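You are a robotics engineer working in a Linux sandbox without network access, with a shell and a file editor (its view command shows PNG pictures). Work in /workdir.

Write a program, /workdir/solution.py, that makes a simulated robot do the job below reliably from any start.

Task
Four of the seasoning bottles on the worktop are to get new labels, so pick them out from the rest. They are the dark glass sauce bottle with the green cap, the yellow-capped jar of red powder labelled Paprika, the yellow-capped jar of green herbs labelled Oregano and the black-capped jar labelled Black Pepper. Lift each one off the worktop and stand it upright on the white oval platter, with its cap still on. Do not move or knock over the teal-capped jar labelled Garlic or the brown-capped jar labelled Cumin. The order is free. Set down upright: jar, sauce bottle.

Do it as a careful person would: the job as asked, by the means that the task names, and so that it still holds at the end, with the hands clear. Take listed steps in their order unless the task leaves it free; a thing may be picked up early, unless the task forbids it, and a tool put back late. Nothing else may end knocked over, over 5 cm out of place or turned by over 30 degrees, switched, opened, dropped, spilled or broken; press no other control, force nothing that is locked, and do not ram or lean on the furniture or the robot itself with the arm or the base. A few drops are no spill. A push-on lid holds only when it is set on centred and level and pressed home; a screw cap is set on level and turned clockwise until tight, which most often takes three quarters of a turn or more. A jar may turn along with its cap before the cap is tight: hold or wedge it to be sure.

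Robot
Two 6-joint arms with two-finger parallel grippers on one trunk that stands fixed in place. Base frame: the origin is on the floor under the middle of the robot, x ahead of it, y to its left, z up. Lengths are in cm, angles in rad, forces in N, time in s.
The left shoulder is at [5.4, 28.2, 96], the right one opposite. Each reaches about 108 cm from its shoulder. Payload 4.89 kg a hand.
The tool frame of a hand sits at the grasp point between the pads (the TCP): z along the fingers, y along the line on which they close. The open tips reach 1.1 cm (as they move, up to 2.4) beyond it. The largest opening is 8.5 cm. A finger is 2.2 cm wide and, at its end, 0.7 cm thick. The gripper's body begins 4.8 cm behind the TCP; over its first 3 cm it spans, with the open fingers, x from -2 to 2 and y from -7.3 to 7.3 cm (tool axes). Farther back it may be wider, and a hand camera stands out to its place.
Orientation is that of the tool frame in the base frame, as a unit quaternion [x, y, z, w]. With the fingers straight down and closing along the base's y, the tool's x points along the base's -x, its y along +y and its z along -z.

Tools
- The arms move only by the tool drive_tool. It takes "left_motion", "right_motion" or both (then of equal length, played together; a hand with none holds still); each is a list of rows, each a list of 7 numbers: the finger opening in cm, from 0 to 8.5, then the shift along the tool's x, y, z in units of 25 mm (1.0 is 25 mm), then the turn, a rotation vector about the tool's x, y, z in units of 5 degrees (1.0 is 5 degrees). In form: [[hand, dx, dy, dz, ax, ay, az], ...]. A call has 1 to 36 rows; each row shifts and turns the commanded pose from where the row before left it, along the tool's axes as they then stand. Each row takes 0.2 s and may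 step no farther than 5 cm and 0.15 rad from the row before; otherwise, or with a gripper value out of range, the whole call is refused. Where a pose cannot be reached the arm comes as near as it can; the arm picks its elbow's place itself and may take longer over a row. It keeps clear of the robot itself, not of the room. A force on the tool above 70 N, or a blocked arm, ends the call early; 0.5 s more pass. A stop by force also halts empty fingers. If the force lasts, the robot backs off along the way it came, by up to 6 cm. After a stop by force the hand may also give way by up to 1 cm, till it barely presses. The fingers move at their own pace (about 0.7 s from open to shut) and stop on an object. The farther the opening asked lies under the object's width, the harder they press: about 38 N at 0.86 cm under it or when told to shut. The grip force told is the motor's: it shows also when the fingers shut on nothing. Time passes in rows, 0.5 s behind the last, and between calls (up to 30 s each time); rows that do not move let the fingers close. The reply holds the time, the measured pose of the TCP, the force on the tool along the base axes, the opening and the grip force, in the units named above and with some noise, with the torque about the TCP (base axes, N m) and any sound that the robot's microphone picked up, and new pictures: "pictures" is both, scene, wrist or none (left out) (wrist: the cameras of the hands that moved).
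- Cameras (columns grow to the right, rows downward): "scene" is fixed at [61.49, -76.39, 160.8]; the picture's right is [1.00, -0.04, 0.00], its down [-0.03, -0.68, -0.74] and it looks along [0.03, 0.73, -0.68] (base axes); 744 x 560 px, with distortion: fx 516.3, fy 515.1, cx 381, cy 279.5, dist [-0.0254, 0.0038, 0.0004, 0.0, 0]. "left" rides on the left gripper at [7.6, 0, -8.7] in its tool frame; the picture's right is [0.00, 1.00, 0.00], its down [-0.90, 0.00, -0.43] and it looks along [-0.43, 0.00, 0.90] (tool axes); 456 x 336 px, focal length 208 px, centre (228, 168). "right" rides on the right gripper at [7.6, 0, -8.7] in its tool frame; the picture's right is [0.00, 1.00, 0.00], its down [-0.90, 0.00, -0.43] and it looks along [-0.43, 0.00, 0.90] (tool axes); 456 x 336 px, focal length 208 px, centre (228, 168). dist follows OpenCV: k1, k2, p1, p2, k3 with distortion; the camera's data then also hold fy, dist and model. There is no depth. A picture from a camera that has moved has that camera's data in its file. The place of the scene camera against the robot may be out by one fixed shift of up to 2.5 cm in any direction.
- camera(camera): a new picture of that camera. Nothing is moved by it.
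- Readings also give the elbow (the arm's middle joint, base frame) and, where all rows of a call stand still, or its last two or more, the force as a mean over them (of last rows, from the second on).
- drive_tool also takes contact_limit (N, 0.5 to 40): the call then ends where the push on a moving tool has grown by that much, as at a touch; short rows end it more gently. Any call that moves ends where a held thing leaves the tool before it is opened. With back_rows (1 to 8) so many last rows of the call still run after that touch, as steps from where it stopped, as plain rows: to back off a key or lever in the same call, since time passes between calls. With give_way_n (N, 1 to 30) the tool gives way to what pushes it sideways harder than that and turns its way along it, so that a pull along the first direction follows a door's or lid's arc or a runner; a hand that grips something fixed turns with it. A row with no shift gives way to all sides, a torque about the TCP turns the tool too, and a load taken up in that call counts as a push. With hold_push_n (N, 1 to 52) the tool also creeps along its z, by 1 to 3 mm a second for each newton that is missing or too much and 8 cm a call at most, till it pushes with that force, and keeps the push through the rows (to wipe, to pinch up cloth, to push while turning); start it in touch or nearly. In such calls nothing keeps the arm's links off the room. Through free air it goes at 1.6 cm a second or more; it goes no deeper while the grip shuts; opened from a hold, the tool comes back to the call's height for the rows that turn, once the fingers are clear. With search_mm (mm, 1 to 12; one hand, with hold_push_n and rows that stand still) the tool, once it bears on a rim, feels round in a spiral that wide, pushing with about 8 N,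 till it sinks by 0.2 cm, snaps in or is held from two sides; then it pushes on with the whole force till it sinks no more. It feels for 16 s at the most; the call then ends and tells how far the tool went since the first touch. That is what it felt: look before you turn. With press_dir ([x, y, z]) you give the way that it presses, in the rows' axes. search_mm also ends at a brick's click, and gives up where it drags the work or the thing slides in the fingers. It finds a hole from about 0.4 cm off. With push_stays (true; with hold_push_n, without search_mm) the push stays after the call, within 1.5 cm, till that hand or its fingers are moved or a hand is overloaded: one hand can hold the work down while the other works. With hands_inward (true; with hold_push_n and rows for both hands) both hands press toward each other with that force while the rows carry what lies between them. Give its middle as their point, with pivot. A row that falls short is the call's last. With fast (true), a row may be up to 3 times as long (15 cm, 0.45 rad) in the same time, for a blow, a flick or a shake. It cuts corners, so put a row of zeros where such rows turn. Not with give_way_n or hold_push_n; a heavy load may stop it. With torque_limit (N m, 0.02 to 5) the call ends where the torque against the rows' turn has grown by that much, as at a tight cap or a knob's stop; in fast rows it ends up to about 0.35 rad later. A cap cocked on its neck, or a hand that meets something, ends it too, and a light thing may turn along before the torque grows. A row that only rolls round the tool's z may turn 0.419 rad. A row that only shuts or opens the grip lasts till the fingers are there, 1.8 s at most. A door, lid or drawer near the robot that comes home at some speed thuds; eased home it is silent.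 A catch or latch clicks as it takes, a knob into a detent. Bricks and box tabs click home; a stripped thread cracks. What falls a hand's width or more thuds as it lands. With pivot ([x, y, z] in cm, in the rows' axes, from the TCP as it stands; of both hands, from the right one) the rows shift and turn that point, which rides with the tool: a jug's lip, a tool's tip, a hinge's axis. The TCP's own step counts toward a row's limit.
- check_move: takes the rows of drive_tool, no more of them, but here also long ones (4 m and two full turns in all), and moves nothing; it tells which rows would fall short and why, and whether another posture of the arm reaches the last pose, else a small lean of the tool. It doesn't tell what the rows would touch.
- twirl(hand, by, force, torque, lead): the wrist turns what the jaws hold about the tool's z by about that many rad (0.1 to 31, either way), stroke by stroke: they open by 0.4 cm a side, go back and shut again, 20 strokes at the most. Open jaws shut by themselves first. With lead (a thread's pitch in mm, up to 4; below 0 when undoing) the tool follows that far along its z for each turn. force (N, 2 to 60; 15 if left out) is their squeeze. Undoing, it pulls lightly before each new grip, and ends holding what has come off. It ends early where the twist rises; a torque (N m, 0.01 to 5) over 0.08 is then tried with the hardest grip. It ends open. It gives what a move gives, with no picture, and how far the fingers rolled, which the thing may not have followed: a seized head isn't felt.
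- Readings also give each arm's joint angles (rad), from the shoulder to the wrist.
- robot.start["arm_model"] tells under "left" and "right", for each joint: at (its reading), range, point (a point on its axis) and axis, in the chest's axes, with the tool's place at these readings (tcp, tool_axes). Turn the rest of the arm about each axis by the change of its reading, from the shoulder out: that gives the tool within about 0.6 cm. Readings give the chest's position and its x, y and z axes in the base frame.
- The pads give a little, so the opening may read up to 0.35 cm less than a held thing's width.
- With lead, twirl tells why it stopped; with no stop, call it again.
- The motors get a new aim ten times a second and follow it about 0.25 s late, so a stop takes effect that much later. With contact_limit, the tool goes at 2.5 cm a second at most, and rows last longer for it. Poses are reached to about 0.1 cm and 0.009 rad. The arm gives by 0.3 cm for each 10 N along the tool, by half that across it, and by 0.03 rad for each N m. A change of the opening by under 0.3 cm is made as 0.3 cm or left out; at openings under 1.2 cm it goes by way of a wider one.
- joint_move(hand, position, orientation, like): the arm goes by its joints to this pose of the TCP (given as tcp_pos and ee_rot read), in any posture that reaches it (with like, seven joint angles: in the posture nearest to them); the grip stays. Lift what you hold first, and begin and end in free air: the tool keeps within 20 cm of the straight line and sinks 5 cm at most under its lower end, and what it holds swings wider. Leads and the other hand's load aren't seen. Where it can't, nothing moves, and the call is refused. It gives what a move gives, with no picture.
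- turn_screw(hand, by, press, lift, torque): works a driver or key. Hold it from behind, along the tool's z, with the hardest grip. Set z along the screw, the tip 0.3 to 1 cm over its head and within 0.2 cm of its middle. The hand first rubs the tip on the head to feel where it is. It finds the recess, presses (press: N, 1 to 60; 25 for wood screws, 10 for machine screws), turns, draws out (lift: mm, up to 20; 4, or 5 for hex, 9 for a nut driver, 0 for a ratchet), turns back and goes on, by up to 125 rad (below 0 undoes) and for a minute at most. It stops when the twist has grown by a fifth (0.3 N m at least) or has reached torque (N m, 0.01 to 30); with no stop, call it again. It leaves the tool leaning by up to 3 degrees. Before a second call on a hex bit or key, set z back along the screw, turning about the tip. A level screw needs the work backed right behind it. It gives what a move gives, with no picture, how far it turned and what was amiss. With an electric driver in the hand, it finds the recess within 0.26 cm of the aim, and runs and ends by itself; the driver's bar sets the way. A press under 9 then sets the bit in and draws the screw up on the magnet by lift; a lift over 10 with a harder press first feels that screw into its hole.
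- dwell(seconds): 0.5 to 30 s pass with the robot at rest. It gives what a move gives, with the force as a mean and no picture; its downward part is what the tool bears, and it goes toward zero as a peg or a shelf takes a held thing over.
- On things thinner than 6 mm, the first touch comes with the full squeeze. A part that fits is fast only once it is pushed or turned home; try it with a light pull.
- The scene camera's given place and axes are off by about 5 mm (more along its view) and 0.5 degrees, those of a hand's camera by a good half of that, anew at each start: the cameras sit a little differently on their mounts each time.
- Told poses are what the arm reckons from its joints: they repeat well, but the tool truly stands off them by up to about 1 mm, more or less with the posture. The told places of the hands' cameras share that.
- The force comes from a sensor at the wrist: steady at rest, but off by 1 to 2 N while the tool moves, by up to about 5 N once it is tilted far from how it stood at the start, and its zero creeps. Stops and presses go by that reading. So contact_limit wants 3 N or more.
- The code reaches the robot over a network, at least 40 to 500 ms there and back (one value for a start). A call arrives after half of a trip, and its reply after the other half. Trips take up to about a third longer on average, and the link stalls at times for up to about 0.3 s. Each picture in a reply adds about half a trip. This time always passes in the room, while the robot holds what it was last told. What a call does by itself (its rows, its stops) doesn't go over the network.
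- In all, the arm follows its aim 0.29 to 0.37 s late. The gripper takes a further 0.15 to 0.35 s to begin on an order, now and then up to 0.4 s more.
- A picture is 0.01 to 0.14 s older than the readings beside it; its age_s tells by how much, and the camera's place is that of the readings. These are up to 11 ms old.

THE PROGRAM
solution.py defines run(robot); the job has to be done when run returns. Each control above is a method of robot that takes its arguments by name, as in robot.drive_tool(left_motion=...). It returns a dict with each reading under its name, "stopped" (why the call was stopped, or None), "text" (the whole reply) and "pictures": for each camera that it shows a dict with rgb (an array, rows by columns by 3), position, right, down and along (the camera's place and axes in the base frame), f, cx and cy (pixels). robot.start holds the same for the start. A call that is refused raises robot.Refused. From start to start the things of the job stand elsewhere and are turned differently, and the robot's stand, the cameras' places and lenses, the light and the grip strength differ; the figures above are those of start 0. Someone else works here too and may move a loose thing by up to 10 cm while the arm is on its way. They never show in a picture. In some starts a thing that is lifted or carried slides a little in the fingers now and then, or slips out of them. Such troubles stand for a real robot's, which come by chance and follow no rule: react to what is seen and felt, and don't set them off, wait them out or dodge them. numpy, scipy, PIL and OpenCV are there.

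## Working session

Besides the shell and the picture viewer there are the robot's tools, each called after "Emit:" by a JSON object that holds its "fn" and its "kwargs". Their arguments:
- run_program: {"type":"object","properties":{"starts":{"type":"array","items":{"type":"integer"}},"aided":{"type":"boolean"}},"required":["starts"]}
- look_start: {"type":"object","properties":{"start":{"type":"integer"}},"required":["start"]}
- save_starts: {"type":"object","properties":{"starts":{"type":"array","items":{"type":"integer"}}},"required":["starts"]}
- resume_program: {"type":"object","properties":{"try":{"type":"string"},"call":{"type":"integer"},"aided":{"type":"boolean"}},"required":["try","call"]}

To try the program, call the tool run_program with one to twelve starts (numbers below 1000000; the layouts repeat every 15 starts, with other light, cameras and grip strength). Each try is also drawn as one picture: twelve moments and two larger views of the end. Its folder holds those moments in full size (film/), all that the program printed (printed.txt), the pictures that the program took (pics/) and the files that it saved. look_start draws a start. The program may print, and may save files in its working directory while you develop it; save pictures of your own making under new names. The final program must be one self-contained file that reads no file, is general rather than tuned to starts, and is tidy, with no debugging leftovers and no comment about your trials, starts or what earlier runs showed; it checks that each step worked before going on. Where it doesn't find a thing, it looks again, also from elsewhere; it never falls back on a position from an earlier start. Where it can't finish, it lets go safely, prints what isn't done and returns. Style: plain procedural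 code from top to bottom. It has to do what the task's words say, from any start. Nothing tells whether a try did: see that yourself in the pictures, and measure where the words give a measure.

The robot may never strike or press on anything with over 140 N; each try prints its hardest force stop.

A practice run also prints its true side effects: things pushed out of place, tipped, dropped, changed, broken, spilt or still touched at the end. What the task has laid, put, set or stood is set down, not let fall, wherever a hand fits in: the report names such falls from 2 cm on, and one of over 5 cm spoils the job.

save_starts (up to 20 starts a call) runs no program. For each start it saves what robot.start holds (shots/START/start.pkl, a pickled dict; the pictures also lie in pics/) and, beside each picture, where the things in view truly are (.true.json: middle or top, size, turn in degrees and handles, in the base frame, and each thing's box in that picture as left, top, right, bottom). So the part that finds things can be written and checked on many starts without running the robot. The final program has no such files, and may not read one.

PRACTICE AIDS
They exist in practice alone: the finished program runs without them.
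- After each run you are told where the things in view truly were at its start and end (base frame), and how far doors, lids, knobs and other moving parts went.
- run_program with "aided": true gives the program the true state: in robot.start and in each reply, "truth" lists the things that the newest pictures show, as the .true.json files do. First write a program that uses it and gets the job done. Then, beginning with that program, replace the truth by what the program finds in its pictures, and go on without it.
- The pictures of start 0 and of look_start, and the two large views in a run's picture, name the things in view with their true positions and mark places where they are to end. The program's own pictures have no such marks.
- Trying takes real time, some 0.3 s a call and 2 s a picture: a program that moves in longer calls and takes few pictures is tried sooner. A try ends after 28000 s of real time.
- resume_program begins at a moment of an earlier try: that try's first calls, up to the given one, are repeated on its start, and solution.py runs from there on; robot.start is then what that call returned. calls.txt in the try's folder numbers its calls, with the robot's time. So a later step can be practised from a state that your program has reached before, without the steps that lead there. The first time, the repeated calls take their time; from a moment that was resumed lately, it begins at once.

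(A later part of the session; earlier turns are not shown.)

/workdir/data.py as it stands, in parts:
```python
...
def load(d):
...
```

```bash
cd /workdir && cat core.py && cat hook.py && ls runs
```

```text
"""Stands the sauce bottle and the paprika, oregano and pepper jars on the platter.

Lengths are in cm and angles in rad, in the base frame. A pose of a hand is (x, y, z, heading, tilt): the fingers
close on a level line across the heading and lean by the tilt towards it, with the camera on the side behind.
"""
import cv2
import numpy as np
from scipy.optimize import least_squares
from scipy.spatial.transform import Rotation

WORKTOP = 90.0
RIM_AXES, WELL_AXES = np.array([18.0, 12.3]), np.array([9.55, 6.6])
RIM_HEIGHT, WELL_HEIGHT = 2.8, 0.6
SLOTS = [(-6.4, 0.0), (0.0, -3.6), (0.0, 3.6), (6.4, 0.0)]

JAR = dict(height=10.3, radius=2.15, cap=1.95, depth=2.9, deepest=3.9)
BOTTLE = dict(height=12.9, radius=2.35, cap=1.4, depth=4.3, deepest=4.3)
KINDS = [dict(BOTTLE, name='sauce bottle', colour='green', wanted=True),
         dict(JAR, name='first yellow-capped jar', colour='yellow', wanted=True),
         dict(JAR, name='second yellow-capped jar', colour='yellow', wanted=True),
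         dict(JAR, name='garlic jar', colour='teal', wanted=False),
         dict(JAR, name='cumin jar', colour='brown', wanted=False),
         dict(JAR, name='pepper jar', colour='black', wanted=True)]

PARK = dict(left=(44, 40, 122, 0, 0), right=(44, -42, 122, 0, 0))
LOOKOUTS = dict(left=[(64, 36, 124, 0, 0.1), (74, 36, 120, 1.1, 0.1), (76, 14, 119, -1.1, 0.15), (66, 8, 123, 0, 0.15)],
                right=[(67, -32, 124, 0, 0.1), (66, -6, 123, 0, 0.15), (76, -8, 118, 1.2, 0.2)])
HEADINGS = np.radians(np.arange(-240, 241, 7.5))
TILTS = np.radians([0, 10, 20, 30, -10, -20, -30, -37, -45])
UP = np.array([0, 0, 1.0, 0, 0])
OPEN, SHUT, SLACK = 8.5, 0.0, 2.2
CELL = 0.15


# The arms and the room that they take up

def axes_of(heading, tilt):
    ch, sh, ct, st = np.broadcast_arrays(np.cos(heading), np.sin(heading), np.cos(tilt), np.sin(tilt))
    x = np.stack([-ch * ct, -sh * ct, -st], -1)
    y = np.stack([-sh, ch, 0 * ch], -1)
    return np.stack([x, y, np.cross(x, y)], -1)


def measure_arm(start, hand):
    model = start['arm_model'][hand]
    point, axis = np.array(model['point']), np.array(model['axis'])
    base = np.array([point[0, 0], point[0, 1], point[1, 2]])
    return dict(base=base + start['chest position'],
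                side=(point[5] - base) @ axis[1],
                upper=np.linalg.norm(np.cross(point[3] - point[1], axis[1])),
                fore=np.linalg.norm(np.cross(point[4] - point[3], axis[1])),
                wrist=abs((point[6] - point[5]) @ axis[5]),
                tool=abs((model['tcp'] - point[5]) @ axis[6]),
                heading=0.0, camera_error=np.zeros(6))


def posture(arm, poses):
    """The reach to spare at each pose (below 0 where it can't be taken), and points along the arm's links."""
    axes = axes_of(poses[..., 3], poses[..., 4])
    along = axes[..., 2]
    head = poses[..., :3] - arm['tool'] * along
    out = head - arm['base']
    bearing = np.arctan2(out[..., 1], out[..., 0]) - np.arcsin(arm['side'] / np.hypot(out[..., 0], out[..., 1]).clip(15))
    hinge = np.stack([-np.sin(bearing), np.cos(bearing), 0 * bearing], -1)
    neck = np.cross(along, hinge)
    bend = np.linalg.norm(neck, axis=-1)
    neck = neck / bend[..., None]
    knuckle = head - arm['wrist'] * neck
    wrist = knuckle - arm['side'] * hinge
    span = np.linalg.norm(wrist - arm['base'], axis=-1)
    line = (wrist - arm['base']) / span[..., None]
    ahead = (span ** 2 + arm['upper'] ** 2 - arm['fore'] ** 2) / (2 * span)
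    rise = np.sqrt(np.maximum(arm['upper'] ** 2 - ahead ** 2, 0))
    elbow = arm['base'] + ahead[..., None] * line + rise[..., None] * np.cross(line, hinge)
    roll = np.arctan2(-(neck * axes[..., 1]).sum(-1), -(neck * axes[..., 0]).sum(-1))
    in_range = (np.abs(roll) < 2.95) & (np.abs(poses[..., 3] - bearing) < 3.05) & (bend > 0.6)
    links = [head + 6 * along, head, (head + knuckle) / 2, knuckle, (knuckle + wrist) / 2, wrist - 0.2 * arm['side'] * hinge]
    links += [wrist + share * (elbow - wrist) for share in (0, 0.15, 0.3, 0.45, 0.6)]
    return np.where(in_range, arm['upper'] + arm['fore'] - span, -1), np.stack(links, -2)


def hand_spheres(opening):
    """Spheres (x, y, z, radius) in the tool frame that cover the gripper and its camera."""
    half = opening / 2
    spheres = [(7.6, 0, -8.7, 2.5), (4.5, 0, -10.5, 1.5), (0, 0, -8.0, 3.2), (0, 0, -11.5, 4.5), (0, 0, -15.0, 4.6)]
    spheres += [(-4.3, y, z, 2.4) for y in (-1, 1) for z in (-9.5, -12.5)]
    finger = [(0.7, half + 0.45, 1.8, 0.55), (0.7, half + 0.45, 0.9, 0.55), (0.7, half + 0.45, 0.0, 0.55),
              (0.6, half + 0.7, -1.0, 0.8), (1.0, half + 0.8, -2.6, 1.0), (0.7, half + 2.3, -3.1, 0.9),
              (0.7, half + 2.5, -4.5, 0.95), (0.7, 5.9, -6.0, 1.1), (0.7, 6.1, -7.8, 1.2), (1.0, 2.8, -5.0, 1.2)]
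    spheres += [(i * x, j * y, z, radius) for x, y, z, radius in finger for i in (-1, 1) for j in (-1, 1)]
    return np.array(spheres)


def clearance(arm, poses, opening, posts):
    """The least gap, at each pose, between the arm and the worktop or upright posts (x, y, top, radius)."""
    spheres = hand_spheres(opening)
    links = posture(arm, poses)[1]
    centres = poses[..., None, :3] + spheres[:, :3] @ np.swapaxes(axes_of(poses[..., 3], poses[..., 4]), -1, -2)
    centres = np.concatenate([centres, links], -2)
    radii = np.concatenate([spheres[:, 3], np.full(links.shape[-2], 6.5)])
    gap = (centres[..., 2] - radii).min(-1) - WORKTOP
    for x, y, top, radius in posts:
        aside = np.maximum(np.hypot(centres[..., 0] - x, centres[..., 1] - y) - radius, 0)
        gap = np.minimum(gap, (np.hypot(aside, np.maximum(centres[..., 2] - top, 0)) - radii).min(-1))
    return gap


# Moving

def tool_frame(state, hand):
    reading = state['reading']
    return np.array(reading[hand + '_tcp_pos'], float), Rotation.from_quat(reading[hand + '_ee_rot']).as_matrix()


def current_pose(state, hand):
    place, axes = tool_frame(state, hand)
    heading = np.arctan2(-axes[0, 1], axes[1, 1])
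    heading += 2 * np.pi * np.round((state['arms'][hand]['heading'] - heading) / (2 * np.pi))
    return np.array([*place, heading, np.arctan2(-axes[2, 0], -axes[2, 2])])


def drive(robot, state, hand, goals, opening, step=4.0, picture=False, **options):
    """Moves a hand straight through the poses; gives the reason if it was stopped."""
    path = [current_pose(state, hand)]
    for goal in np.array(goals, float):
        change = goal - path[-1]
        count = int(max(np.linalg.norm(change[:3]) / step, np.linalg.norm(change[3:]) / 0.135)) + 1
        path += list(np.linspace(path[-1], goal, count + 1)[1:])
    path = path[1:] + [path[-1]] * picture
    for first in range(0, len(path), 36):
        place, axes = tool_frame(state, hand)
        rows, start_heading = [], current_pose(state, hand)[3]
        for pose in path[first:first + 36]:
            next_axes = axes_of(pose[3], pose[4])
            turn = Rotation.from_matrix(axes.T @ next_axes).as_rotvec(degrees=True)
            rows.append([float(v) for v in (opening, *(axes.T @ (pose[:3] - place) / 2.5), *(turn / 5))])
            place, axes = pose[:3], next_axes
        pictures = 'wrist' if picture and first + 36 >= len(path) else 'none'
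        state['reading'] = robot.drive_tool(**{hand + '_motion': rows}, pictures=pictures, **options)
        state['arms'][hand]['heading'] = (start_heading + pose[3]) / 2
        state['arms'][hand]['heading'] = current_pose(state, hand)[3]
        if state['reading']['stopped']:
            return state['reading']['stopped']
    return None


def set_fingers(robot, state, hand, opening):
    state['reading'] = robot.drive_tool(**{hand + '_motion': [[opening, 0, 0, 0, 0, 0, 0]]}, pictures='none')
    return state['reading'][hand + '_gripper_width']


def travel(robot, state, hand, goal, opening, picture=False):
    """Moves an empty hand through free air, bowing the way towards the shoulder as far as the reach needs."""
    other = 'left' if hand == 'right' else 'right'
    if np.abs(current_pose(state, other) - PARK[other]).max() > 1 and not np.array_equal(goal, PARK[hand]):
        travel(robot, state, other, PARK[other], OPEN)
    arm = state['arms'][hand]
    way = np.linspace(current_pose(state, hand), goal, 13)
    inward = np.zeros_like(way)
    inward[:, :2] = arm['base'][:2] - way[:, :2]
    inward *= (np.abs(np.sin(np.linspace(0, np.pi, 13))) ** 0.7 / np.linalg.norm(inward, axis=1))[:, None]
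    pull = next((pull for pull in range(0, 40, 2) if posture(arm, way + pull * inward)[0][1:-1].min() > 0.8), 0)
    return drive(robot, state, hand, (way + pull * inward)[1:] if pull else [goal], opening, picture=picture)


# Pictures

def project(view, points):
    offset = np.asarray(points, float) - view['position']
    depth = np.maximum(offset @ view['along'], 0.5)
    return np.stack([view['cx'] - 0.5 + view['f'] * (offset @ view['right']) / depth,
                     view['cy'] - 0.5 + view['f'] * (offset @ view['down']) / depth], -1)


def corrected(view, error):
    """The view with its camera shifted and turned on its mount by error (tool axes)."""
    turn = Rotation.from_rotvec(view['tool'] @ error[3:]).as_matrix()
    told = view['told']
    return dict(view, position=told['position'] + view['tool'] @ error[:3],
                **{axis: turn @ told[axis] for axis in ('right', 'down', 'along')})


def take_view(robot, state, hand):
    """The newest picture of a hand's camera, with a mask of what its fingers leave free."""
    picture = (state['reading'].get('pictures') or {}).get(hand) or robot.camera(camera=hand)['pictures'][hand]
    place, axes = tool_frame(state, hand)
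    opening = state['reading'][hand + '_gripper_width']
    half, tip = opening / 2, 2.5 - 1.3 * (max(opening, 0) / OPEN) ** 2.5
    free = np.zeros(picture['rgb'].shape[:2], np.uint8)
    free[2:int(project(picture, place + axes @ [-2.2, 0, -4.6])[1]), 2:-2] = 1
    pad = [(1.2, half - 0.1, tip), (1.2, half + 1.0, tip), (1.2, half + 1.6, tip - 4), (1.2, half - 0.1, tip - 4)]
    linkage = [(2.0, half - 0.1, tip - 3.8), (1.8, half + 3.3, tip - 4.1), (1.8, 7.4, -7.0), (2.0, 0.9, -5.6)]
    for part in (pad, linkage):
        for side in (-1, 1):
            corners = np.array([(x * back, y * side, z) for x, y, z in part for back in (-1, 1)])
            cv2.fillConvexPoly(free, cv2.convexHull(project(picture, place + corners @ axes.T).round().astype(np.int32)), 0)
    return corrected(dict(picture, told=picture, hand=hand, tool=axes, free=free), state['arms'][hand]['camera_error'])


def sample(view, points):
    """The colours at a two-dimensional array of points, and which of them are seen well."""
    spots = project(view, points).astype(np.float32)
    rgb = cv2.remap(view['rgb'], spots, None, cv2.INTER_LINEAR, borderMode=cv2.BORDER_REPLICATE)
    offset = view['position'] - points
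    steep = np.hypot(offset[..., 0], offset[..., 1]) < 1.45 * offset[..., 2]
    return rgb.astype(np.float32), (cv2.remap(view['free'], spots, None, cv2.INTER_NEAREST) * steep).astype(np.float32)


def level_grid(xs, ys, height):
    return np.stack(np.broadcast_arrays(xs[:, None], ys[None, :], height), -1)


def circle(centre, semi_axes, angle=0.0, count=72):
    around = np.linspace(0, 2 * np.pi, count, endpoint=False)
    flat = np.stack([np.cos(around), np.sin(around)], -1) * semi_axes
    return centre + Rotation.from_euler('z', angle).apply(np.c_[flat, np.zeros(count)])


# Finding the platter

def find_platter(views):
    """The platter's (x, y, angle) from its white oval, or None."""
    xs, ys = np.arange(40, 116, 0.5), np.arange(-80, 50, 0.5)
    white, count = 0, 0
    for view in views:
        rgb, free = sample(view, level_grid(xs, ys, WORKTOP + RIM_HEIGHT))
        white, count = white + free * np.clip((rgb.min(-1) - 110) / 70, -1, 1), count + free
    white = white / np.maximum(count, 1)
    x, y = np.mgrid[-24:24.5:0.5, -24:24.5:0.5]
    best, platter = -np.inf, None
    for angle in np.radians(np.arange(0, 180, 7.5)):
        long, short = x * np.cos(angle) + y * np.sin(angle), y * np.cos(angle) - x * np.sin(angle)
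        inside = np.hypot(long / RIM_AXES[0], short / RIM_AXES[1]) < 1
        around = np.hypot(long / (RIM_AXES[0] + 4), short / (RIM_AXES[1] + 4)) < 1
        match = cv2.filter2D(white, -1, np.float32(2.5 * inside - 1.5 * around), borderType=cv2.BORDER_CONSTANT)
        if match.max() > best:
            i, j = np.unravel_index(match.argmax(), match.shape)
            best, platter = match.max(), np.array([xs[i], ys[j], angle])
    for reach in (3.0, 1.2):
        edges = np.concatenate([rim_edges(view, platter, reach) for view in views])
        if len(edges) < 20:
            return None
        platter = least_squares(lambda guess: rim_distance(guess, edges), platter, loss='cauchy', f_scale=0.25).x
    return platter if (np.abs(rim_distance(platter, edges)) < 0.5).sum() >= max(20, 0.6 * len(edges)) else None


def rim_edges(view, platter, reach):
    """Points near the platter's rim where the picture steps from white to darker."""
    centre = np.array([*platter[:2], WORKTOP + RIM_HEIGHT])
    points = np.stack([circle(centre, RIM_AXES + grow, platter[2]) for grow in np.arange(-reach, reach, 0.08)], 1)
    rgb, free = sample(view, points)
    level = rgb.min(-1)
    drop = np.where(level[:, :-6] > 130, level[:, :-6] - level[:, 6:], 0)
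    sure = (free.min(1) > 0) & (drop.max(1) > 35)
    return points[np.arange(len(points)), drop.argmax(1) + 3][sure]


def platter_coordinates(platter, points):
    cos, sin = np.cos(platter[2]), np.sin(platter[2])
    return (np.asarray(points)[..., :2] - platter[:2]) @ np.array([[cos, -sin], [sin, cos]])


def rim_distance(platter, points):
    local = platter_coordinates(platter, points)
    size = np.linalg.norm(local / RIM_AXES, axis=-1)
    return (size - 1) * size / np.linalg.norm(local / RIM_AXES ** 2, axis=-1).clip(1e-9)


def on_platter(platter, points):
    return np.linalg.norm(platter_coordinates(platter, points) / RIM_AXES, axis=-1) < 1


def floor_height(platter, points):
    return WORKTOP + WELL_HEIGHT * on_platter(platter, points)


# Finding the bottles

def edge_field(rgb):
    """Edge directions as doubled-angle vectors, whose length saturates at one."""
    gx, gy = np.gradient(cv2.GaussianBlur(np.log(rgb + 25), (0, 0), 0.7), axis=(0, 1))
    xx, yy, xy = [cv2.GaussianBlur(part.mean(-1), (0, 0), 0.9) for part in (gx * gx, gy * gy, gx * gy)]
    total = xx + yy + 0.012 ** 2
    return (xx - yy) / total, 2 * xy / total


def ring_score(rgb, free, radius):
    """How well the edges around each cell follow a circle."""
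    size = int(radius / CELL) + 4
    x, y = np.mgrid[-size:size + 1, -size:size + 1] * CELL
    ring = np.exp(-0.5 * ((np.hypot(x, y) - radius) / 0.1) ** 2)
    ring /= ring.sum()
    waves = np.cos(2 * np.arctan2(y, x)), np.sin(2 * np.arctan2(y, x))
    score = sum(cv2.filter2D(part * free, -1, ring * wave) for part, wave in zip(edge_field(rgb), waves))
    return score * (cv2.filter2D(free, -1, ring, borderType=cv2.BORDER_CONSTANT) > 0.9)


def cap_colour(rgb):
    hue, saturation, value = cv2.cvtColor(np.float32([[rgb]]) / 255, cv2.COLOR_RGB2HSV)[0, 0]
    if 100 < hue < 170 and saturation > 0.12:
        return 'green'
    if saturation < 0.17 or (200 < hue < 250 and saturation < 0.35):
        return 'black' if value < 0.8 else None
    if 38 < hue < 64 and saturation > 0.4:
        return 'yellow'
    if 12 < hue < 36 and saturation < 0.62:
        return 'brown'
    if 172 < hue < 200 and saturation > 0.28:
        return 'teal'
    return None


def find_caps(view):
    """Plain discs of a cap's size and colour on the level of the cap tops."""
    xs, ys = np.arange(48, 110, CELL), view['position'][1] + np.arange(-45, 45, CELL)
    caps = []
    for shape in (JAR, BOTTLE):
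        grid = level_grid(xs, ys, WORKTOP + shape['height'])
        rgb, free = sample(view, grid)
        score = ring_score(rgb, free, shape['cap'] - 0.1)
        for i, j in np.argwhere((score > 0.45) & (score == cv2.dilate(score, np.ones((11, 11))))):
            near = np.s_[max(i - 12, 0):i + 13, max(j - 12, 0):j + 13]
            distance = np.linalg.norm(grid[near] - grid[i, j], axis=-1)
            inside = rgb[near][distance < shape['cap'] - 0.45]
            colour = cap_colour(np.median(inside, axis=0))
            quality = score[i, j] - (1.5 if colour in ('black', 'brown') else 0.5) * np.log(inside + 25).std(0).max()
            if colour and (colour == 'green') == (shape is BOTTLE) and quality > 0.38:
                weight = np.maximum(score[near] - score[i, j] + 0.1, 0) * (distance < 0.7)
                ray = np.average(grid[near].reshape(-1, 3), 0, weight.ravel()) - view['position']
                ray = np.array([ray @ view[axis] for axis in ('right', 'down', 'along')])
                caps.append(dict(colour=colour, height=shape['height'], quality=quality, ray=ray, view=view))
    return caps


def foot_of(cap, platter, view=None):
    """Where the bottle under a sighted cap stands."""
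    view = view or cap['view']
    ray = cap['ray'] @ np.array([view['right'], view['down'], view['along']])
    floor = WORKTOP
    for _ in range(2):
        foot = view['position'] + ray * (floor + cap['height'] - view['position'][2]) / ray[2]
        floor = floor_height(platter, foot)
    return np.array([*foot[:2], floor])


def cap_in_sight(view, foot, kind):
    return sample(view, circle(foot + [0, 0, kind['height']], kind['cap'] + 0.7)[None])[1].min() > 0


def gather_caps(views, platter):
    """The standing bottles whose caps several views agree on."""
    caps = [cap for view in views for cap in find_caps(view)]
    for cap in caps:
        cap['foot'] = foot_of(cap, platter)
    things = []
    for kind in KINDS:
        alike = [cap for cap in caps if cap['colour'] == kind['colour']]
        best = None
        for seed in alike:
            sightings, evidence = [], 0
            for view in views:
                near = [cap for cap in alike if cap['view'] is view and np.linalg.norm(cap['foot'] - seed['foot']) < 1.7]
                if near:
                    sightings.append(max(near, key=lambda cap: cap['quality']))
                    evidence += sightings[-1]['quality'] - 0.35
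                elif cap_in_sight(view, seed['foot'], kind):
                    evidence -= 0.25
            foot = np.mean([cap['foot'] for cap in sightings], 0)
            apart = all(np.linalg.norm(foot - thing['foot']) > 3.7 for thing in things)
            if apart and len(sightings) > 1 and evidence > (best['evidence'] if best else 0.4):
                best = dict(kind, foot=foot, sightings=sightings, evidence=evidence)
        things += [best] if best else []
    return things


def calibrate(state, things, platter):
    """Finds how the hands' cameras sit on their mounts, from how their sightings of each cap disagree."""
    def feet(thing, errors):
        return np.array([foot_of(cap, platter, corrected(cap['view'], errors[cap['view']['hand']])) for cap in thing['sightings']])

    def misfit(values):
        errors = dict(zip(PARK, values.reshape(2, 6)))
        spread = [(found - found.mean(0))[:, :2].ravel() / 0.12 for found in (feet(thing, errors) for thing in things)]
        return np.concatenate(spread + [values / np.tile([0.3, 0.3, 0.35, 0.006, 0.006, 0.006], 2)])

    errors = dict(zip(PARK, least_squares(misfit, np.zeros(12), loss='soft_l1').x.reshape(2, 6)))
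    for hand in PARK:
        state['arms'][hand]['camera_error'] = errors[hand]
    for thing in things:
        thing['foot'] = np.median(feet(thing, errors), 0)


def survey(robot, state, shift):
    """Looks over the whole worktop with both hands' cameras, from lookouts moved by shift."""
    views = []
    for hand, lookouts in LOOKOUTS.items():
        for lookout in lookouts:
            travel(robot, state, hand, np.add(lookout, shift), OPEN, picture=True)
            views.append(take_view(robot, state, hand))
    return read_views(state, views)


def read_views(state, views):
    platter = find_platter(views)
    if platter is None:
        return None
    things = gather_caps(views, platter)
    calibrate(state, things, platter)
    views = [corrected(view, state['arms'][view['hand']]['camera_error']) for view in views]
    platter = find_platter(views)
    return None if platter is None else dict(platter=platter, things=things, views=views)


def sighted_foot(caps, thing, platter):
    feet = [foot_of(cap, platter) for cap in caps if cap['colour'] == thing['colour']]
    return min((foot for foot in feet if np.linalg.norm(foot - thing['foot']) < 1.2),
               key=lambda foot: np.linalg.norm(foot - thing['foot']), default=None)


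# Planning

def posts_of(things):
    return [(*thing['foot'][:2], thing['foot'][2] + thing['height'], thing['radius']) for thing in things]


def grip_poses(thing, foot):
    """The poses, by tilt and heading, in which a hand holds a bottle that stands at foot."""
    poses = np.zeros((len(TILTS), len(HEADINGS), 5))
    poses[..., :3] = foot
    poses[..., 2] += thing['height'] - np.minimum(thing['depth'] / np.cos(TILTS), thing['deepest'])[:, None]
    poses[..., 3] = HEADINGS
    poses[..., 4] = TILTS[:, None]
    return poses


def rate_poses(arm, poses, lift, opening, posts):
    """The worth of each pose by the room around the hand and the reach to spare; -inf where it won't do."""
    spare = np.minimum(posture(arm, poses)[0], posture(arm, poses + lift * UP)[0])
    gap = clearance(arm, poses, opening, posts)
    worth = 2 * np.minimum(gap, 1.2) + np.minimum(gap, 2.5) + 0.3 * np.minimum(spare, 4)
    return np.where((spare > 1.0) & (gap > 0.25), worth, -np.inf)


def plan_move(state, world, thing, goal):
    """The best way for one hand to take a bottle and stand it at goal, or None."""
    posts = posts_of([other for other in world['things'] if other is not thing])
    lift = max([post[2] for post in posts] + [WORKTOP + RIM_HEIGHT]) + 2.0 - WORKTOP
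    opening = 2 * thing['radius'] + SLACK
    picks, places = grip_poses(thing, thing['foot']), grip_poses(thing, goal)
    best = None
    for hand, arm in state['arms'].items():
        worth = (rate_poses(arm, picks, lift, opening, posts) - 0.1 * np.abs(HEADINGS))[:, :, None]
        worth = worth + rate_poses(arm, places, lift, opening - 0.6, posts)[:, None, :]
        worth -= 0.2 * np.abs(HEADINGS[:, None] - HEADINGS) + (np.abs(TILTS) + 2 * np.maximum(TILTS - 0.2, 0))[:, None, None]
        for index in np.argsort(-worth, axis=None)[:60]:
            t, i, j = np.unravel_index(index, worth.shape)
            if worth[t, i, j] <= (best['worth'] if best else -np.inf):
                break
            if posture(arm, np.linspace(picks[t, i], places[t, j], 20) + lift * UP)[0].min() > 0.8:
                best = dict(hand=hand, thing=thing, goal=goal, pick=picks[t, i], place=places[t, j], lift=lift,
                            opening=opening, worth=worth[t, i, j])
    return best


def slot_place(platter, slot):
    long = np.array([np.cos(platter[2]), np.sin(platter[2])]) * (1 if np.sin(platter[2]) >= 0 else -1)
    return np.array([*(platter[:2] + slot[0] * long + slot[1] * np.array([-long[1], long[0]])), WORKTOP + WELL_HEIGHT])


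def is_placed(world, thing):
    return np.linalg.norm(platter_coordinates(world['platter'], thing['foot']) / (WELL_AXES - 1.0)) < 1


def choose_plan(state, world):
    pending = [thing for thing in world['things'] if thing['wanted'] and not is_placed(world, thing)]
    for slot in SLOTS:
        goal = slot_place(world['platter'], slot)
        if all(np.linalg.norm(goal - thing['foot']) > 5.5 for thing in world['things']):
            plans = [plan for plan in (plan_move(state, world, thing, goal) for thing in pending) if plan]
            if plans:
                return max(plans, key=lambda plan: plan['worth'] - 0.15 * plan['pick'][1])
    return None


# The job

def move_bottle(robot, state, world, plan):
    """Carries out a plan; gives what went wrong, or None."""
    hand, thing, opening, above = plan['hand'], plan['thing'], plan['opening'], plan['lift'] * UP
    pick, place = plan['pick'].copy(), plan['place'].copy()
    if travel(robot, state, hand, pick + above, opening, picture=True):
        return 'the hand was stopped on its way'
    foot = sighted_foot(find_caps(take_view(robot, state, hand)), thing, world['platter'])
    if foot is None:
        return 'it is not where it was'
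    print('   hover correction', np.round(foot - thing['foot'], 2))
    pick[:2] = foot[:2]
    stopped = drive(robot, state, hand, [pick + above, pick + 2 * UP], opening, step=2.5)
    stopped = stopped or drive(robot, state, hand, [pick], opening, step=0.5, contact_limit=6)
    width = set_fingers(robot, state, hand, SHUT) if not stopped else 0
    print('   width', width)
    if abs(width - 2 * thing['radius']) > 0.4:
        set_fingers(robot, state, hand, opening)
        drive(robot, state, hand, [pick + above], opening, step=2.5)
        return 'the grip missed'
    stopped = drive(robot, state, hand, [pick + above], SHUT, step=2.0, picture=True)
    stopped = stopped or drive(robot, state, hand, [place + above], SHUT, step=3.0, picture=True)
    if not stopped:
        platter = find_platter([take_view(robot, state, hand)])
        print('   platter', None if platter is None else np.round(platter - world['platter'], 2))
        if platter is not None and np.linalg.norm(platter[:2] - world['platter'][:2]) > 1.5:
            print('PLATTER MOVED')
            place[:2] += platter[:2] - world['platter'][:2]
    stopped = stopped or drive(robot, state, hand, [place + above, place + 2.5 * UP], SHUT, step=2.0)
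    if stopped:
        print('LOST', stopped, current_pose(state, hand))
        robot.dwell(seconds=2)
        pose = current_pose(state, hand)
        drive(robot, state, hand, [[*pose[:2], (pick + above)[2], *pose[3:]]], opening, step=2.5)
        return 'it slipped out of the fingers'
    drive(robot, state, hand, [place - UP], SHUT, step=0.25, contact_limit=4)
    print('   set down', np.round(current_pose(state, hand) - place, 2), state['reading'][hand + '_gripper_width'], state['reading']['stopped'])
    set_fingers(robot, state, hand, opening - 0.6)
    drive(robot, state, hand, [place + above], opening - 0.6, step=2.5, picture=True)
    thing['foot'] = np.array([*place[:2], plan['goal'][2]])
    foot = sighted_foot(find_caps(take_view(robot, state, hand)), thing, world['platter'])
    if foot is None:
        return 'it is not seen standing where it was set down'
    print('   placed off', np.round(foot - thing['foot'], 2))
    thing['foot'] = foot
    return None


def run(robot):
    state = dict(reading=robot.start, arms={hand: measure_arm(robot.start, hand) for hand in PARK})
    for _ in range(4):
        world = survey(robot, state, 0)
        print('survey', np.round(world['platter'], 2), [(t['colour'], *np.round(t['foot'][:2], 1).tolist(), round(float(t['evidence']), 1)) for t in world['things']])
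        plan = choose_plan(state, world)
        if not plan:
            break
        while plan:
            print(plan['thing']['colour'], plan['hand'], np.round(plan['pick'][:3], 1), np.degrees(plan['pick'][3:]), np.round(plan['place'][:3], 1), np.degrees(plan['place'][3:]))
            trouble = move_bottle(robot, state, world, plan)
            if trouble:
                print('TROUBLE', trouble)
                break
            plan = choose_plan(state, world)
    for hand in PARK:
        travel(robot, state, hand, PARK[hand], OPEN)
    print('RESULT', sum(is_placed(world, t) for t in world['things'] if t['wanted']), len(world['things']))


_run = run


def run(robot):
    import pickle, sys
    out = sys.stdout
    sys.stdout = open('log.txt', 'w', buffering=1)
    record = []

    class Spy:
        start = robot.start
        def __getattr__(self, name):
            if name == 'Refused':
                return robot.Refused
            def call(**kw):
                r = getattr(robot, name)(**kw)
                record.append((name, kw, r))
                if 'heard' in r['text']:
                    print('   HEARD', r['time'], [l for l in r['text'].split('\n') if 'heard' in l])
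                return r
            return call
    try:
        _run(Spy())
    finally:
        sys.stdout = out
        pickle.dump((robot.start, record), open('record.pkl', 'wb'))
        print(''.join(l[:160].rstrip() + '\n' for l in open('log.txt') if l.split()[:1] and l.split()[0].isupper()))
002_start0
002_start8
003_start0
003_start1
003_start2
003_start3
004_start10
004_start11
004_start4
004_start5
004_start6
004_start7
004_start8
004_start9
005_start12
005_start13
005_start14
006_start15
006_start16
006_start17
006_start18
006_start19
006_start20
006_start21
006_start22
006_start23
006_start24
006_start25
006_start26
```

```bash
cd /workdir && for s in 23 24 25; do echo == $s; cat runs/006_start$s/log.txt | cut -c1-260; ls runs/006_start$s; done; cat mont.py truth.py data.py
```

```text
== 23
survey [ 77.03 -26.94   1.57] [('green', 83.9, 20.9, 1.1), ('yellow', 82.7, 7.8, 2.4), ('yellow', 67.4, 25.4, 1.6), ('teal', 69.4, 19.6, 2.1), ('brown', 76.3, 37.6, 1.4), ('black', 66.6, 0.8, 1.6)]
black right [66.6  0.8 97.4] [0. 0.] [ 77.  -33.3  98. ] [0. 0.]
   hover correction [ 0.04 -0.01  0.  ]
   width 4.16
   HEARD 35.0 ['heard: crash, thud']
LOST stopped in row 6 (right hand): the held thing left the tool; the commanded pose is now the measured one [6.65800000e+01 8.60000000e-01 1.08150000e+02 3.98199488e-03
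 5.98801226e-03]
   HEARD 37.6 ['heard: thud']
TROUBLE it slipped out of the fingers
survey [ 77.02 -26.92   1.57] [('green', 83.9, 20.9, 1.1), ('yellow', 82.7, 7.8, 2.5), ('yellow', 67.4, 25.5, 1.6), ('teal', 69.5, 19.7, 2.1), ('brown', 76.3, 37.6, 1.4)]
yellow right [82.7  7.8 97. ] [-127.5  -30. ] [ 77.  -33.3  97.6] [-127.5  -30. ]
   hover correction [ 0.03 -0.11  0.  ]
   width 4.2
   platter [ 0.12 -0.23  0.01]
   set down [-0.01  0.03  0.07 -0.    0.  ] 4.2 stopped in row 12 (right hand): the force on the tool changed by as much as was asked; the commanded pose now lies on the row's line, as far along as the tool got
   placed off [0.07 0.03 0.  ]
green right [83.9 20.9 98.6] [195. -45.] [ 80.6 -26.9  99.2] [ 90. -45.]
   hover correction [ 0.1  -0.11  0.  ]
   width 4.67
   platter None
   set down [ 0.04 -0.06  0.04  0.    0.  ] 4.6 stopped in row 12 (right hand): the force on the tool changed by as much as was asked; the commanded pose now lies on the row's line, as far along as the tool got
   placed off [0.1  0.06 0.  ]
yellow left [67.4 25.5 96.4] [105. -45.] [ 73.4 -26.9  97. ] [105. -45.]
   hover correction [ 0.06 -0.02  0.  ]
   width 4.24
   platter [ 0.11 -0.08 -0.03]
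   set down [ 0.06  0.03  0.55 -0.   -0.  ] 4.12 stopped in row 10 (left hand): the force on the tool changed by as much as was asked; the commanded pose now lies on the row's line, as far along as the tool got
   placed off [-0.03 -0.03  0.  ]
survey [ 77.04 -26.99   1.58] [('green', 80.9, -26.9, 0.7), ('yellow', 73.6, -26.9, 1.1), ('yellow', 77.2, -33.2, 0.8), ('teal', 69.5, 19.6, 2.2), ('brown', 76.3, 37.5, 1.3)]
RESULT 3 5
calls.txt
film
film.png
log.txt
pics
printed.txt
record.pkl
solution.py
== 24
survey [ 77.19 -21.89   1.59] [('green', 66.5, 17.5, 1.8), ('yellow', 78.5, 20.8, 2.1), ('yellow', 65.5, 3.6, 1.9), ('teal', 71.5, 25.1, 1.9), ('brown', 75.7, 32.8, 1.5), ('black', 82.0, 11.3, 1.7)]
yellow right [65.5  3.6 97.4] [0. 0.] [ 77.3 -28.3  98. ] [0. 0.]
   hover correction [0.01 0.06 0.  ]
   width 4.2
   platter [-0.51  0.05 -0.07]
   set down [ 0.06  0.06  0.6   0.   -0.  ] 4.16 stopped in row 10 (right hand): the force on the tool changed by as much as was asked; the commanded pose now lies on the row's line, as far along as the tool got
   placed off [-0.02  0.2   0.  ]
green right [66.5 17.5 98.6] [-112.5  -20. ] [ 80.8 -21.8  99.2] [-112.5  -20. ]
   hover correction [ 0.24 -0.26  0.  ]
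   width 4.56
   platter [ 0.14 -0.13 -0.  ]
   set down [ 0.   -0.   -0.02  0.    0.  ] 4.56 stopped in row 13 (right hand): the force on the tool changed by as much as was asked; the commanded pose now lies on the row's line, as far along as the tool got
   placed off [0.1  0.13 0.  ]
black left [82.  11.3 96.7] [-142.5  -37. ] [ 73.6 -22.   97.3] [-202.5  -37. ]
   hover correction [ 0.11 -0.04  0.  ]
   width 4.28
   platter [ 0.17 -0.25 -0.05]
   set down [-0.02  0.03  0.    0.   -0.  ] 4.28 stopped in row 14 (left hand): the force on the tool changed by as much as was asked; the commanded pose now lies on the row's line, as far along as the tool got
   placed off [-0.05  0.13  0.  ]
yellow left [78.5 20.8 97. ] [82.5 30. ] [ 77.  -15.5  97.6] [-82.5  30. ]
   hover correction [-0.03 -0.09  0.  ]
   width 4.16
LOST stopped in row 5 (left hand): the held thing left the tool; the commanded pose is now the measured one [ 78.51        20.68       106.17         1.44136888   0.52032644]
TROUBLE it slipped out of the fingers
survey [ 76.84 -21.82   1.56] [('green', 80.7, -21.5, 0.9), ('yellow', 77.3, -28.0, 1.3), ('teal', 71.3, 25.0, 1.8), ('brown', 75.6, 32.8, 1.4), ('black', 73.3, -21.7, 1.1)]
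RESULT 3 5
calls.txt
film
film.png
log.txt
pics
printed.txt
record.pkl
solution.py
== 25
survey [ 69.22 -25.75   1.67] [('green', 64.7, 19.7, 1.5), ('yellow', 73.0, 3.2, 3.2), ('yellow', 65.7, 9.0, 2.5), ('teal', 73.7, 35.4, 1.5), ('brown', 62.1, 30.4, 1.2), ('black', 77.0, 22.0, 1.4)]
yellow right [73.   3.2 97.4] [ 0. 10.] [ 69.9 -32.1  98. ] [ 0. 10.]
   hover correction [-0.01 -0.14  0.  ]
   width 4.28
   platter [ 0.04 -0.13 -0.02]
   set down [0.02 0.06 0.06 0.   0.01] 4.28 stopped in row 13 (right hand): the force on the tool changed by as much as was asked; the commanded pose now lies on the row's line, as far along as the tool got
   placed off [0.17 0.1  0.  ]
yellow right [65.7  9.  97.4] [-105.  -10.] [ 72.8 -25.4  98. ] [-105.  -10.]
   hover correction [-0.09 -0.08  0.  ]
   width 4.24
LOST stopped in row 6 (right hand): the held thing left the tool; the commanded pose is now the measured one [ 65.64         8.9        108.08        -1.83904954  -0.17939148]
TROUBLE it slipped out of the fingers
survey [ 69.22 -25.72   1.67] [('green', 64.8, 19.7, 1.5), ('yellow', 65.6, 9.1, 2.6), ('yellow', 69.9, -31.9, 1.0), ('teal', 73.7, 35.5, 1.5), ('brown', 62.1, 30.4, 1.2), ('black', 77.0, 22.0, 1.4)]
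yellow right [65.6  9.1 97.4] [45.  0.] [ 72.8 -25.4  98. ] [45.  0.]
   hover correction [-0.12 -0.11  0.  ]
   width 4.16
   platter [-0.13  0.09  0.02]
   set down [ 0.02  0.06 -0.04  0.    0.  ] 4.16 stopped in row 13 (right hand): the force on the tool changed by as much as was asked; the commanded pose now lies on the row's line, as far along as the tool got
   placed off [0.02 0.25 0.  ]
green right [64.8 19.7 98.6] [30. 10.] [ 65.6 -26.1  99.2] [-22.5  10. ]
   hover correction [-0.08 -0.08  0.  ]
   width 4.6
   platter [-0.17 -0.15 -0.03]
   set down [-0.01 -0.01  0.02 -0.   -0.  ] 4.52 stopped in row 13 (right hand): the force on the tool changed by as much as was asked; the commanded pose now lies on the row's line, as far along as the tool got
   placed off [-0.01  0.04  0.  ]
black left [77. 22. 97.] [ 75. -30.] [ 68.6 -19.3  97.6] [ 97.5 -30. ]
   hover correction [ 0.05 -0.01  0.  ]
   width 4.24
   platter [-0.02 -0.03 -0.  ]
   set down [ 0.04 -0.05  4.42 -0.   -0.01] 3.92 stopped in row 3 (left hand): the force on the tool changed by as much as was asked; the commanded pose now lies on the row's line, as far along as the tool got
   placed off [-0.2  -0.04  0.  ]
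survey [ 69.36 -25.64   1.67] [('green', 65.7, -25.8, 0.9), ('yellow', 73.1, -25.1, 1.5), ('yellow', 70.1, -31.9, 1.0), ('teal', 73.7, 35.5, 1.5), ('brown', 62.1, 30.5, 1.2), ('black', 68.4, -19.1, 1.1)]
RESULT 4 6
calls.txt
film
film.png
log.txt
pics
printed.txt
record.pkl
solution.py
import sys,pickle,cv2,numpy as np
def montage(ims,cols,path,scale=1):
    h=max(i.shape[0] for i in ims); w=max(i.shape[1] for i in ims)
    rows=(len(ims)+cols-1)//cols
    M=np.zeros((rows*h,cols*w,3),np.uint8)
    for k,i in enumerate(ims):
        M[k//cols*h:k//cols*h+i.shape[0],k%cols*w:k%cols*w+i.shape[1]]=i
    if scale!=1: M=cv2.resize(M,None,fx=scale,fy=scale,interpolation=cv2.INTER_AREA if scale<1 else cv2.INTER_CUBIC)
    cv2.imwrite(path,M[:,:,::-1])
if __name__=='__main__':
    sh=pickle.load(open(sys.argv[1],'rb'))
    montage([s['pic']['rgb'] for s in sh],3,'v/m.png')
import json,pickle,numpy as np
def layout(s):
    tr=json.load(open(f'/workdir/shots/{s%15}/pics/000_scene.true.json'))['things']
    jars=[t for t in tr if t['name']=='spice jar']
    d={n:np.array(t['centre'][:2]) for n,t in zip(['pepper','oregano','paprika','garlic','cumin'],jars)}
    d['sauce']=[np.array(t['centre'][:2]) for t in tr if t['name']=='browning sauce bottle'][0]
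    pl=[np.array([*t['top'][:2],np.radians(t['yaw'])]) for t in tr if t['name']=='platter'][0]
    return d,pl
import pickle,re,glob,os,numpy as np
from truth import layout
def load(d):
    s=int(d.split('start')[1]); lay,pl=layout(s)
    known=[(n,p) for n,p in lay.items()]
    for f in ('log.txt','printed.txt'):
        if os.path.exists(d+'/'+f):
            for l in open(d+'/'+f):
                if re.match(r'[a-z]+ (left|right) \[',l):
                    known.append((l.split()[0],np.array(re.findall(r'\[([^]]*)\]',l)[2].split(),float)[:2]))
    sh=pickle.load(open(d+'/shots.pkl','rb'))
    for x in sh:
        tr=x['truth']; tr=tr['things'] if isinstance(tr,dict) else tr
        x['start']=s; x['platter']=pl; x['caps']=[]; x.setdefault('tag','old')
        if 'pose' not in x: x['pose']=(x['tcp'],x['R']); x['width']=x['opening']
        for t in tr:
            if t['name'] in('lid','bottle cap') and t['tilt']<5 and t['centre'][2]<104 and t['size'][0]<4.5:
                n,p=min(known,key=lambda k:np.hypot(*(k[1]-t['centre'][:2])))
                if np.hypot(*(p-t['centre'][:2]))<1: x['caps'].append((n,np.array([*t['centre'][:2],t['foot_top_z'][1]])))
    return sh
def everything():
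    return [x for d in sorted(glob.glob('/workdir/runs/00[2-9]_start*')) if os.path.exists(d+'/shots.pkl') for x in load(d)]
def proj(c,P):
    d=np.asarray(P,float)-c['position']; z=d@c['along']
    return np.stack([c['cx']+c['f']*(d@c['right'])/z,c['cy']+c['f']*(d@c['down'])/z],-1)
```

```bash
cd /workdir && cat > showrec.py <<'E'
import pickle,sys,numpy as np
start,rec=pickle.load(open(f'runs/{sys.argv[1]}/record.pkl','rb'))
for i,(n,kw,r) in enumerate(rec):
    if r.get('stopped') and 'left the tool' in r['stopped']:
        for j in range(i-3,i+3):
            n,kw,r=rec[j]
            print('---',j+1,n,{k:(len(v) if isinstance(v,list) else v) for k,v in kw.items()})
            print(r['text'][:1100] if j in(i-1,i,i+1) else '')
E
python3 showrec.py 006_start23 | head -90
```

```text
--- 11 drive_tool {'right_motion': 7, 'pictures': 'none'}

--- 12 drive_tool {'right_motion': 5, 'pictures': 'none', 'contact_limit': 6}

--- 13 drive_tool {'right_motion': 1, 'pictures': 'none'}
time: 33.3
left_tcp_pos: [44.02, 40.0, 122.08]
left_ee_rot: [0.002, 1.0, 0.0, -0.002]
left_contact_force: [-0.3, -0.2, -0.2]
left_mean force: [-0.08, -0.32, 0.09]
left_ft_torque: [0.05, -0.02, -0.01]
left_gripper_width: 8.53
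left_grasp_force: 0.0
left_joint angles: [-0.307, -0.293, 0.0, 1.616, 1.319, 1.573, -0.311]
left_elbow: [-5.5, 37.59, 136.7]
right_tcp_pos: [66.59, 0.8, 97.35]
right_ee_rot: [-0.002, 1.0, 0.001, 0.001]
right_contact_force: [-0.2, -0.1, 0.4]
right_mean force: [-0.22, -0.11, 0.3]
right_ft_torque: [0.02, -0.01, 0.01]
right_gripper_width: 4.16
right_grasp_force: 22.8
right_joint angles: [0.433, 0.621, 0.0, 1.182, 1.806, 1.571, 0.429]
right_elbow: [28.21, -31.01, 130.59]
right joints allow a turn about the tool's z of: [2.618, -3.491]
chest position: [-0.0, 0.0, 96.0]
chest axes: [[1.0, 0.0, 0.0], [0.0, 1.0, 0.0], [0.0, 0.0, 1.0]]
head pan, tilt: [0.066, 0.627]
--- 14 drive_tool {'right_motion': 9, 'pictures': 'wrist'}
time: 35.0
left_tcp_pos: [44.02, 39.99, 122.08]
left_ee_rot: [0.002, 1.0, 0.0, -0.002]
left_contact_force: [0.1, -0.2, 0.4]
left_ft_torque: [0.04, 0.04, 0.0]
left_gripper_width: 8.53
left_grasp_force: 0.1
left_joint angles: [-0.307, -0.293, 0.0, 1.616, 1.319, 1.573, -0.311]
left_elbow: [-5.5, 37.59, 136.7]
right_tcp_pos: [66.58, 0.86, 108.15]
right_ee_rot: [-0.002, 1.0, -0.003, 0.003]
right_contact_force: [-0.3, -0.1, -0.7]
right_ft_torque: [0.03, -0.02, -0.01]
right_gripper_width: 1.59
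right_grasp_force: 1.7
right_joint angles: [0.436, 0.593, 0.0, 0.949, 1.545, 1.58, 0.433]
right_elbow: [27.23, -31.29, 131.19]
right joints allow a turn about the tool's z of: [2.618, -3.491]
chest position: [-0.0, -0.01, 96.0]
chest axes: [[1.0, 0.0, 0.0], [0.0, 1.0, 0.0001], [0.0, -0.0001, 1.0]]
head pan, tilt: [0.066, 0.627]
heard: crash, thud
stopped in row 6 (right hand): the held thing left the tool; the commanded pose is now the measured one
--- 15 dwell {'seconds': 2}
time: 37.6
left_tcp_pos: [44.01, 40.0, 122.08]
left_ee_rot: [0.002, 1.0, 0.0, -0.002]
left_contact_force: [-0.2, 0.0, 0.1]
left_mean force: [-0.04, -0.08, 0.14]
left_ft_torque: [0.01, -0.02, -0.01]
left_gripper_width: 8.53
left_grasp_force: 0.0
left_joint angles: [-0.307, -0.293, 0.0, 1.616, 1.319, 1.573, -0.311]
left_elbow: [-5.5, 37.59, 136.7]
right_tcp_pos: [66.58, 0.86, 108.15]
right_ee_rot: [-0.002, 1.0, -0.003, 0.003]
right_contact_force: [0.0, 0.2, -0.1]
right_mean force: [0.01, 0.11, -0.26]
right_ft_torque: [0.0, 0.01, -0.01]
right_gripper_width: 0.0
right_grasp_force: 18.5
right_joint angles: [0.436, 0.593, 0.0, 0.949, 1.545, 1.578, 0.433]
right_elbow: [27.23, -31.29, 131.19]
chest position: [-0.0, 0.0, 96.0]
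chest axes: [[1.0, 0.0, 0.0], [0.0, 1.0, 0.0], [0.0, 0.0, 1.0]]
head pan, tilt: [0.066, 0.627]
heard: thud
--- 16 drive_tool {'right_motion': 2, 'pictures': 'none'}
```

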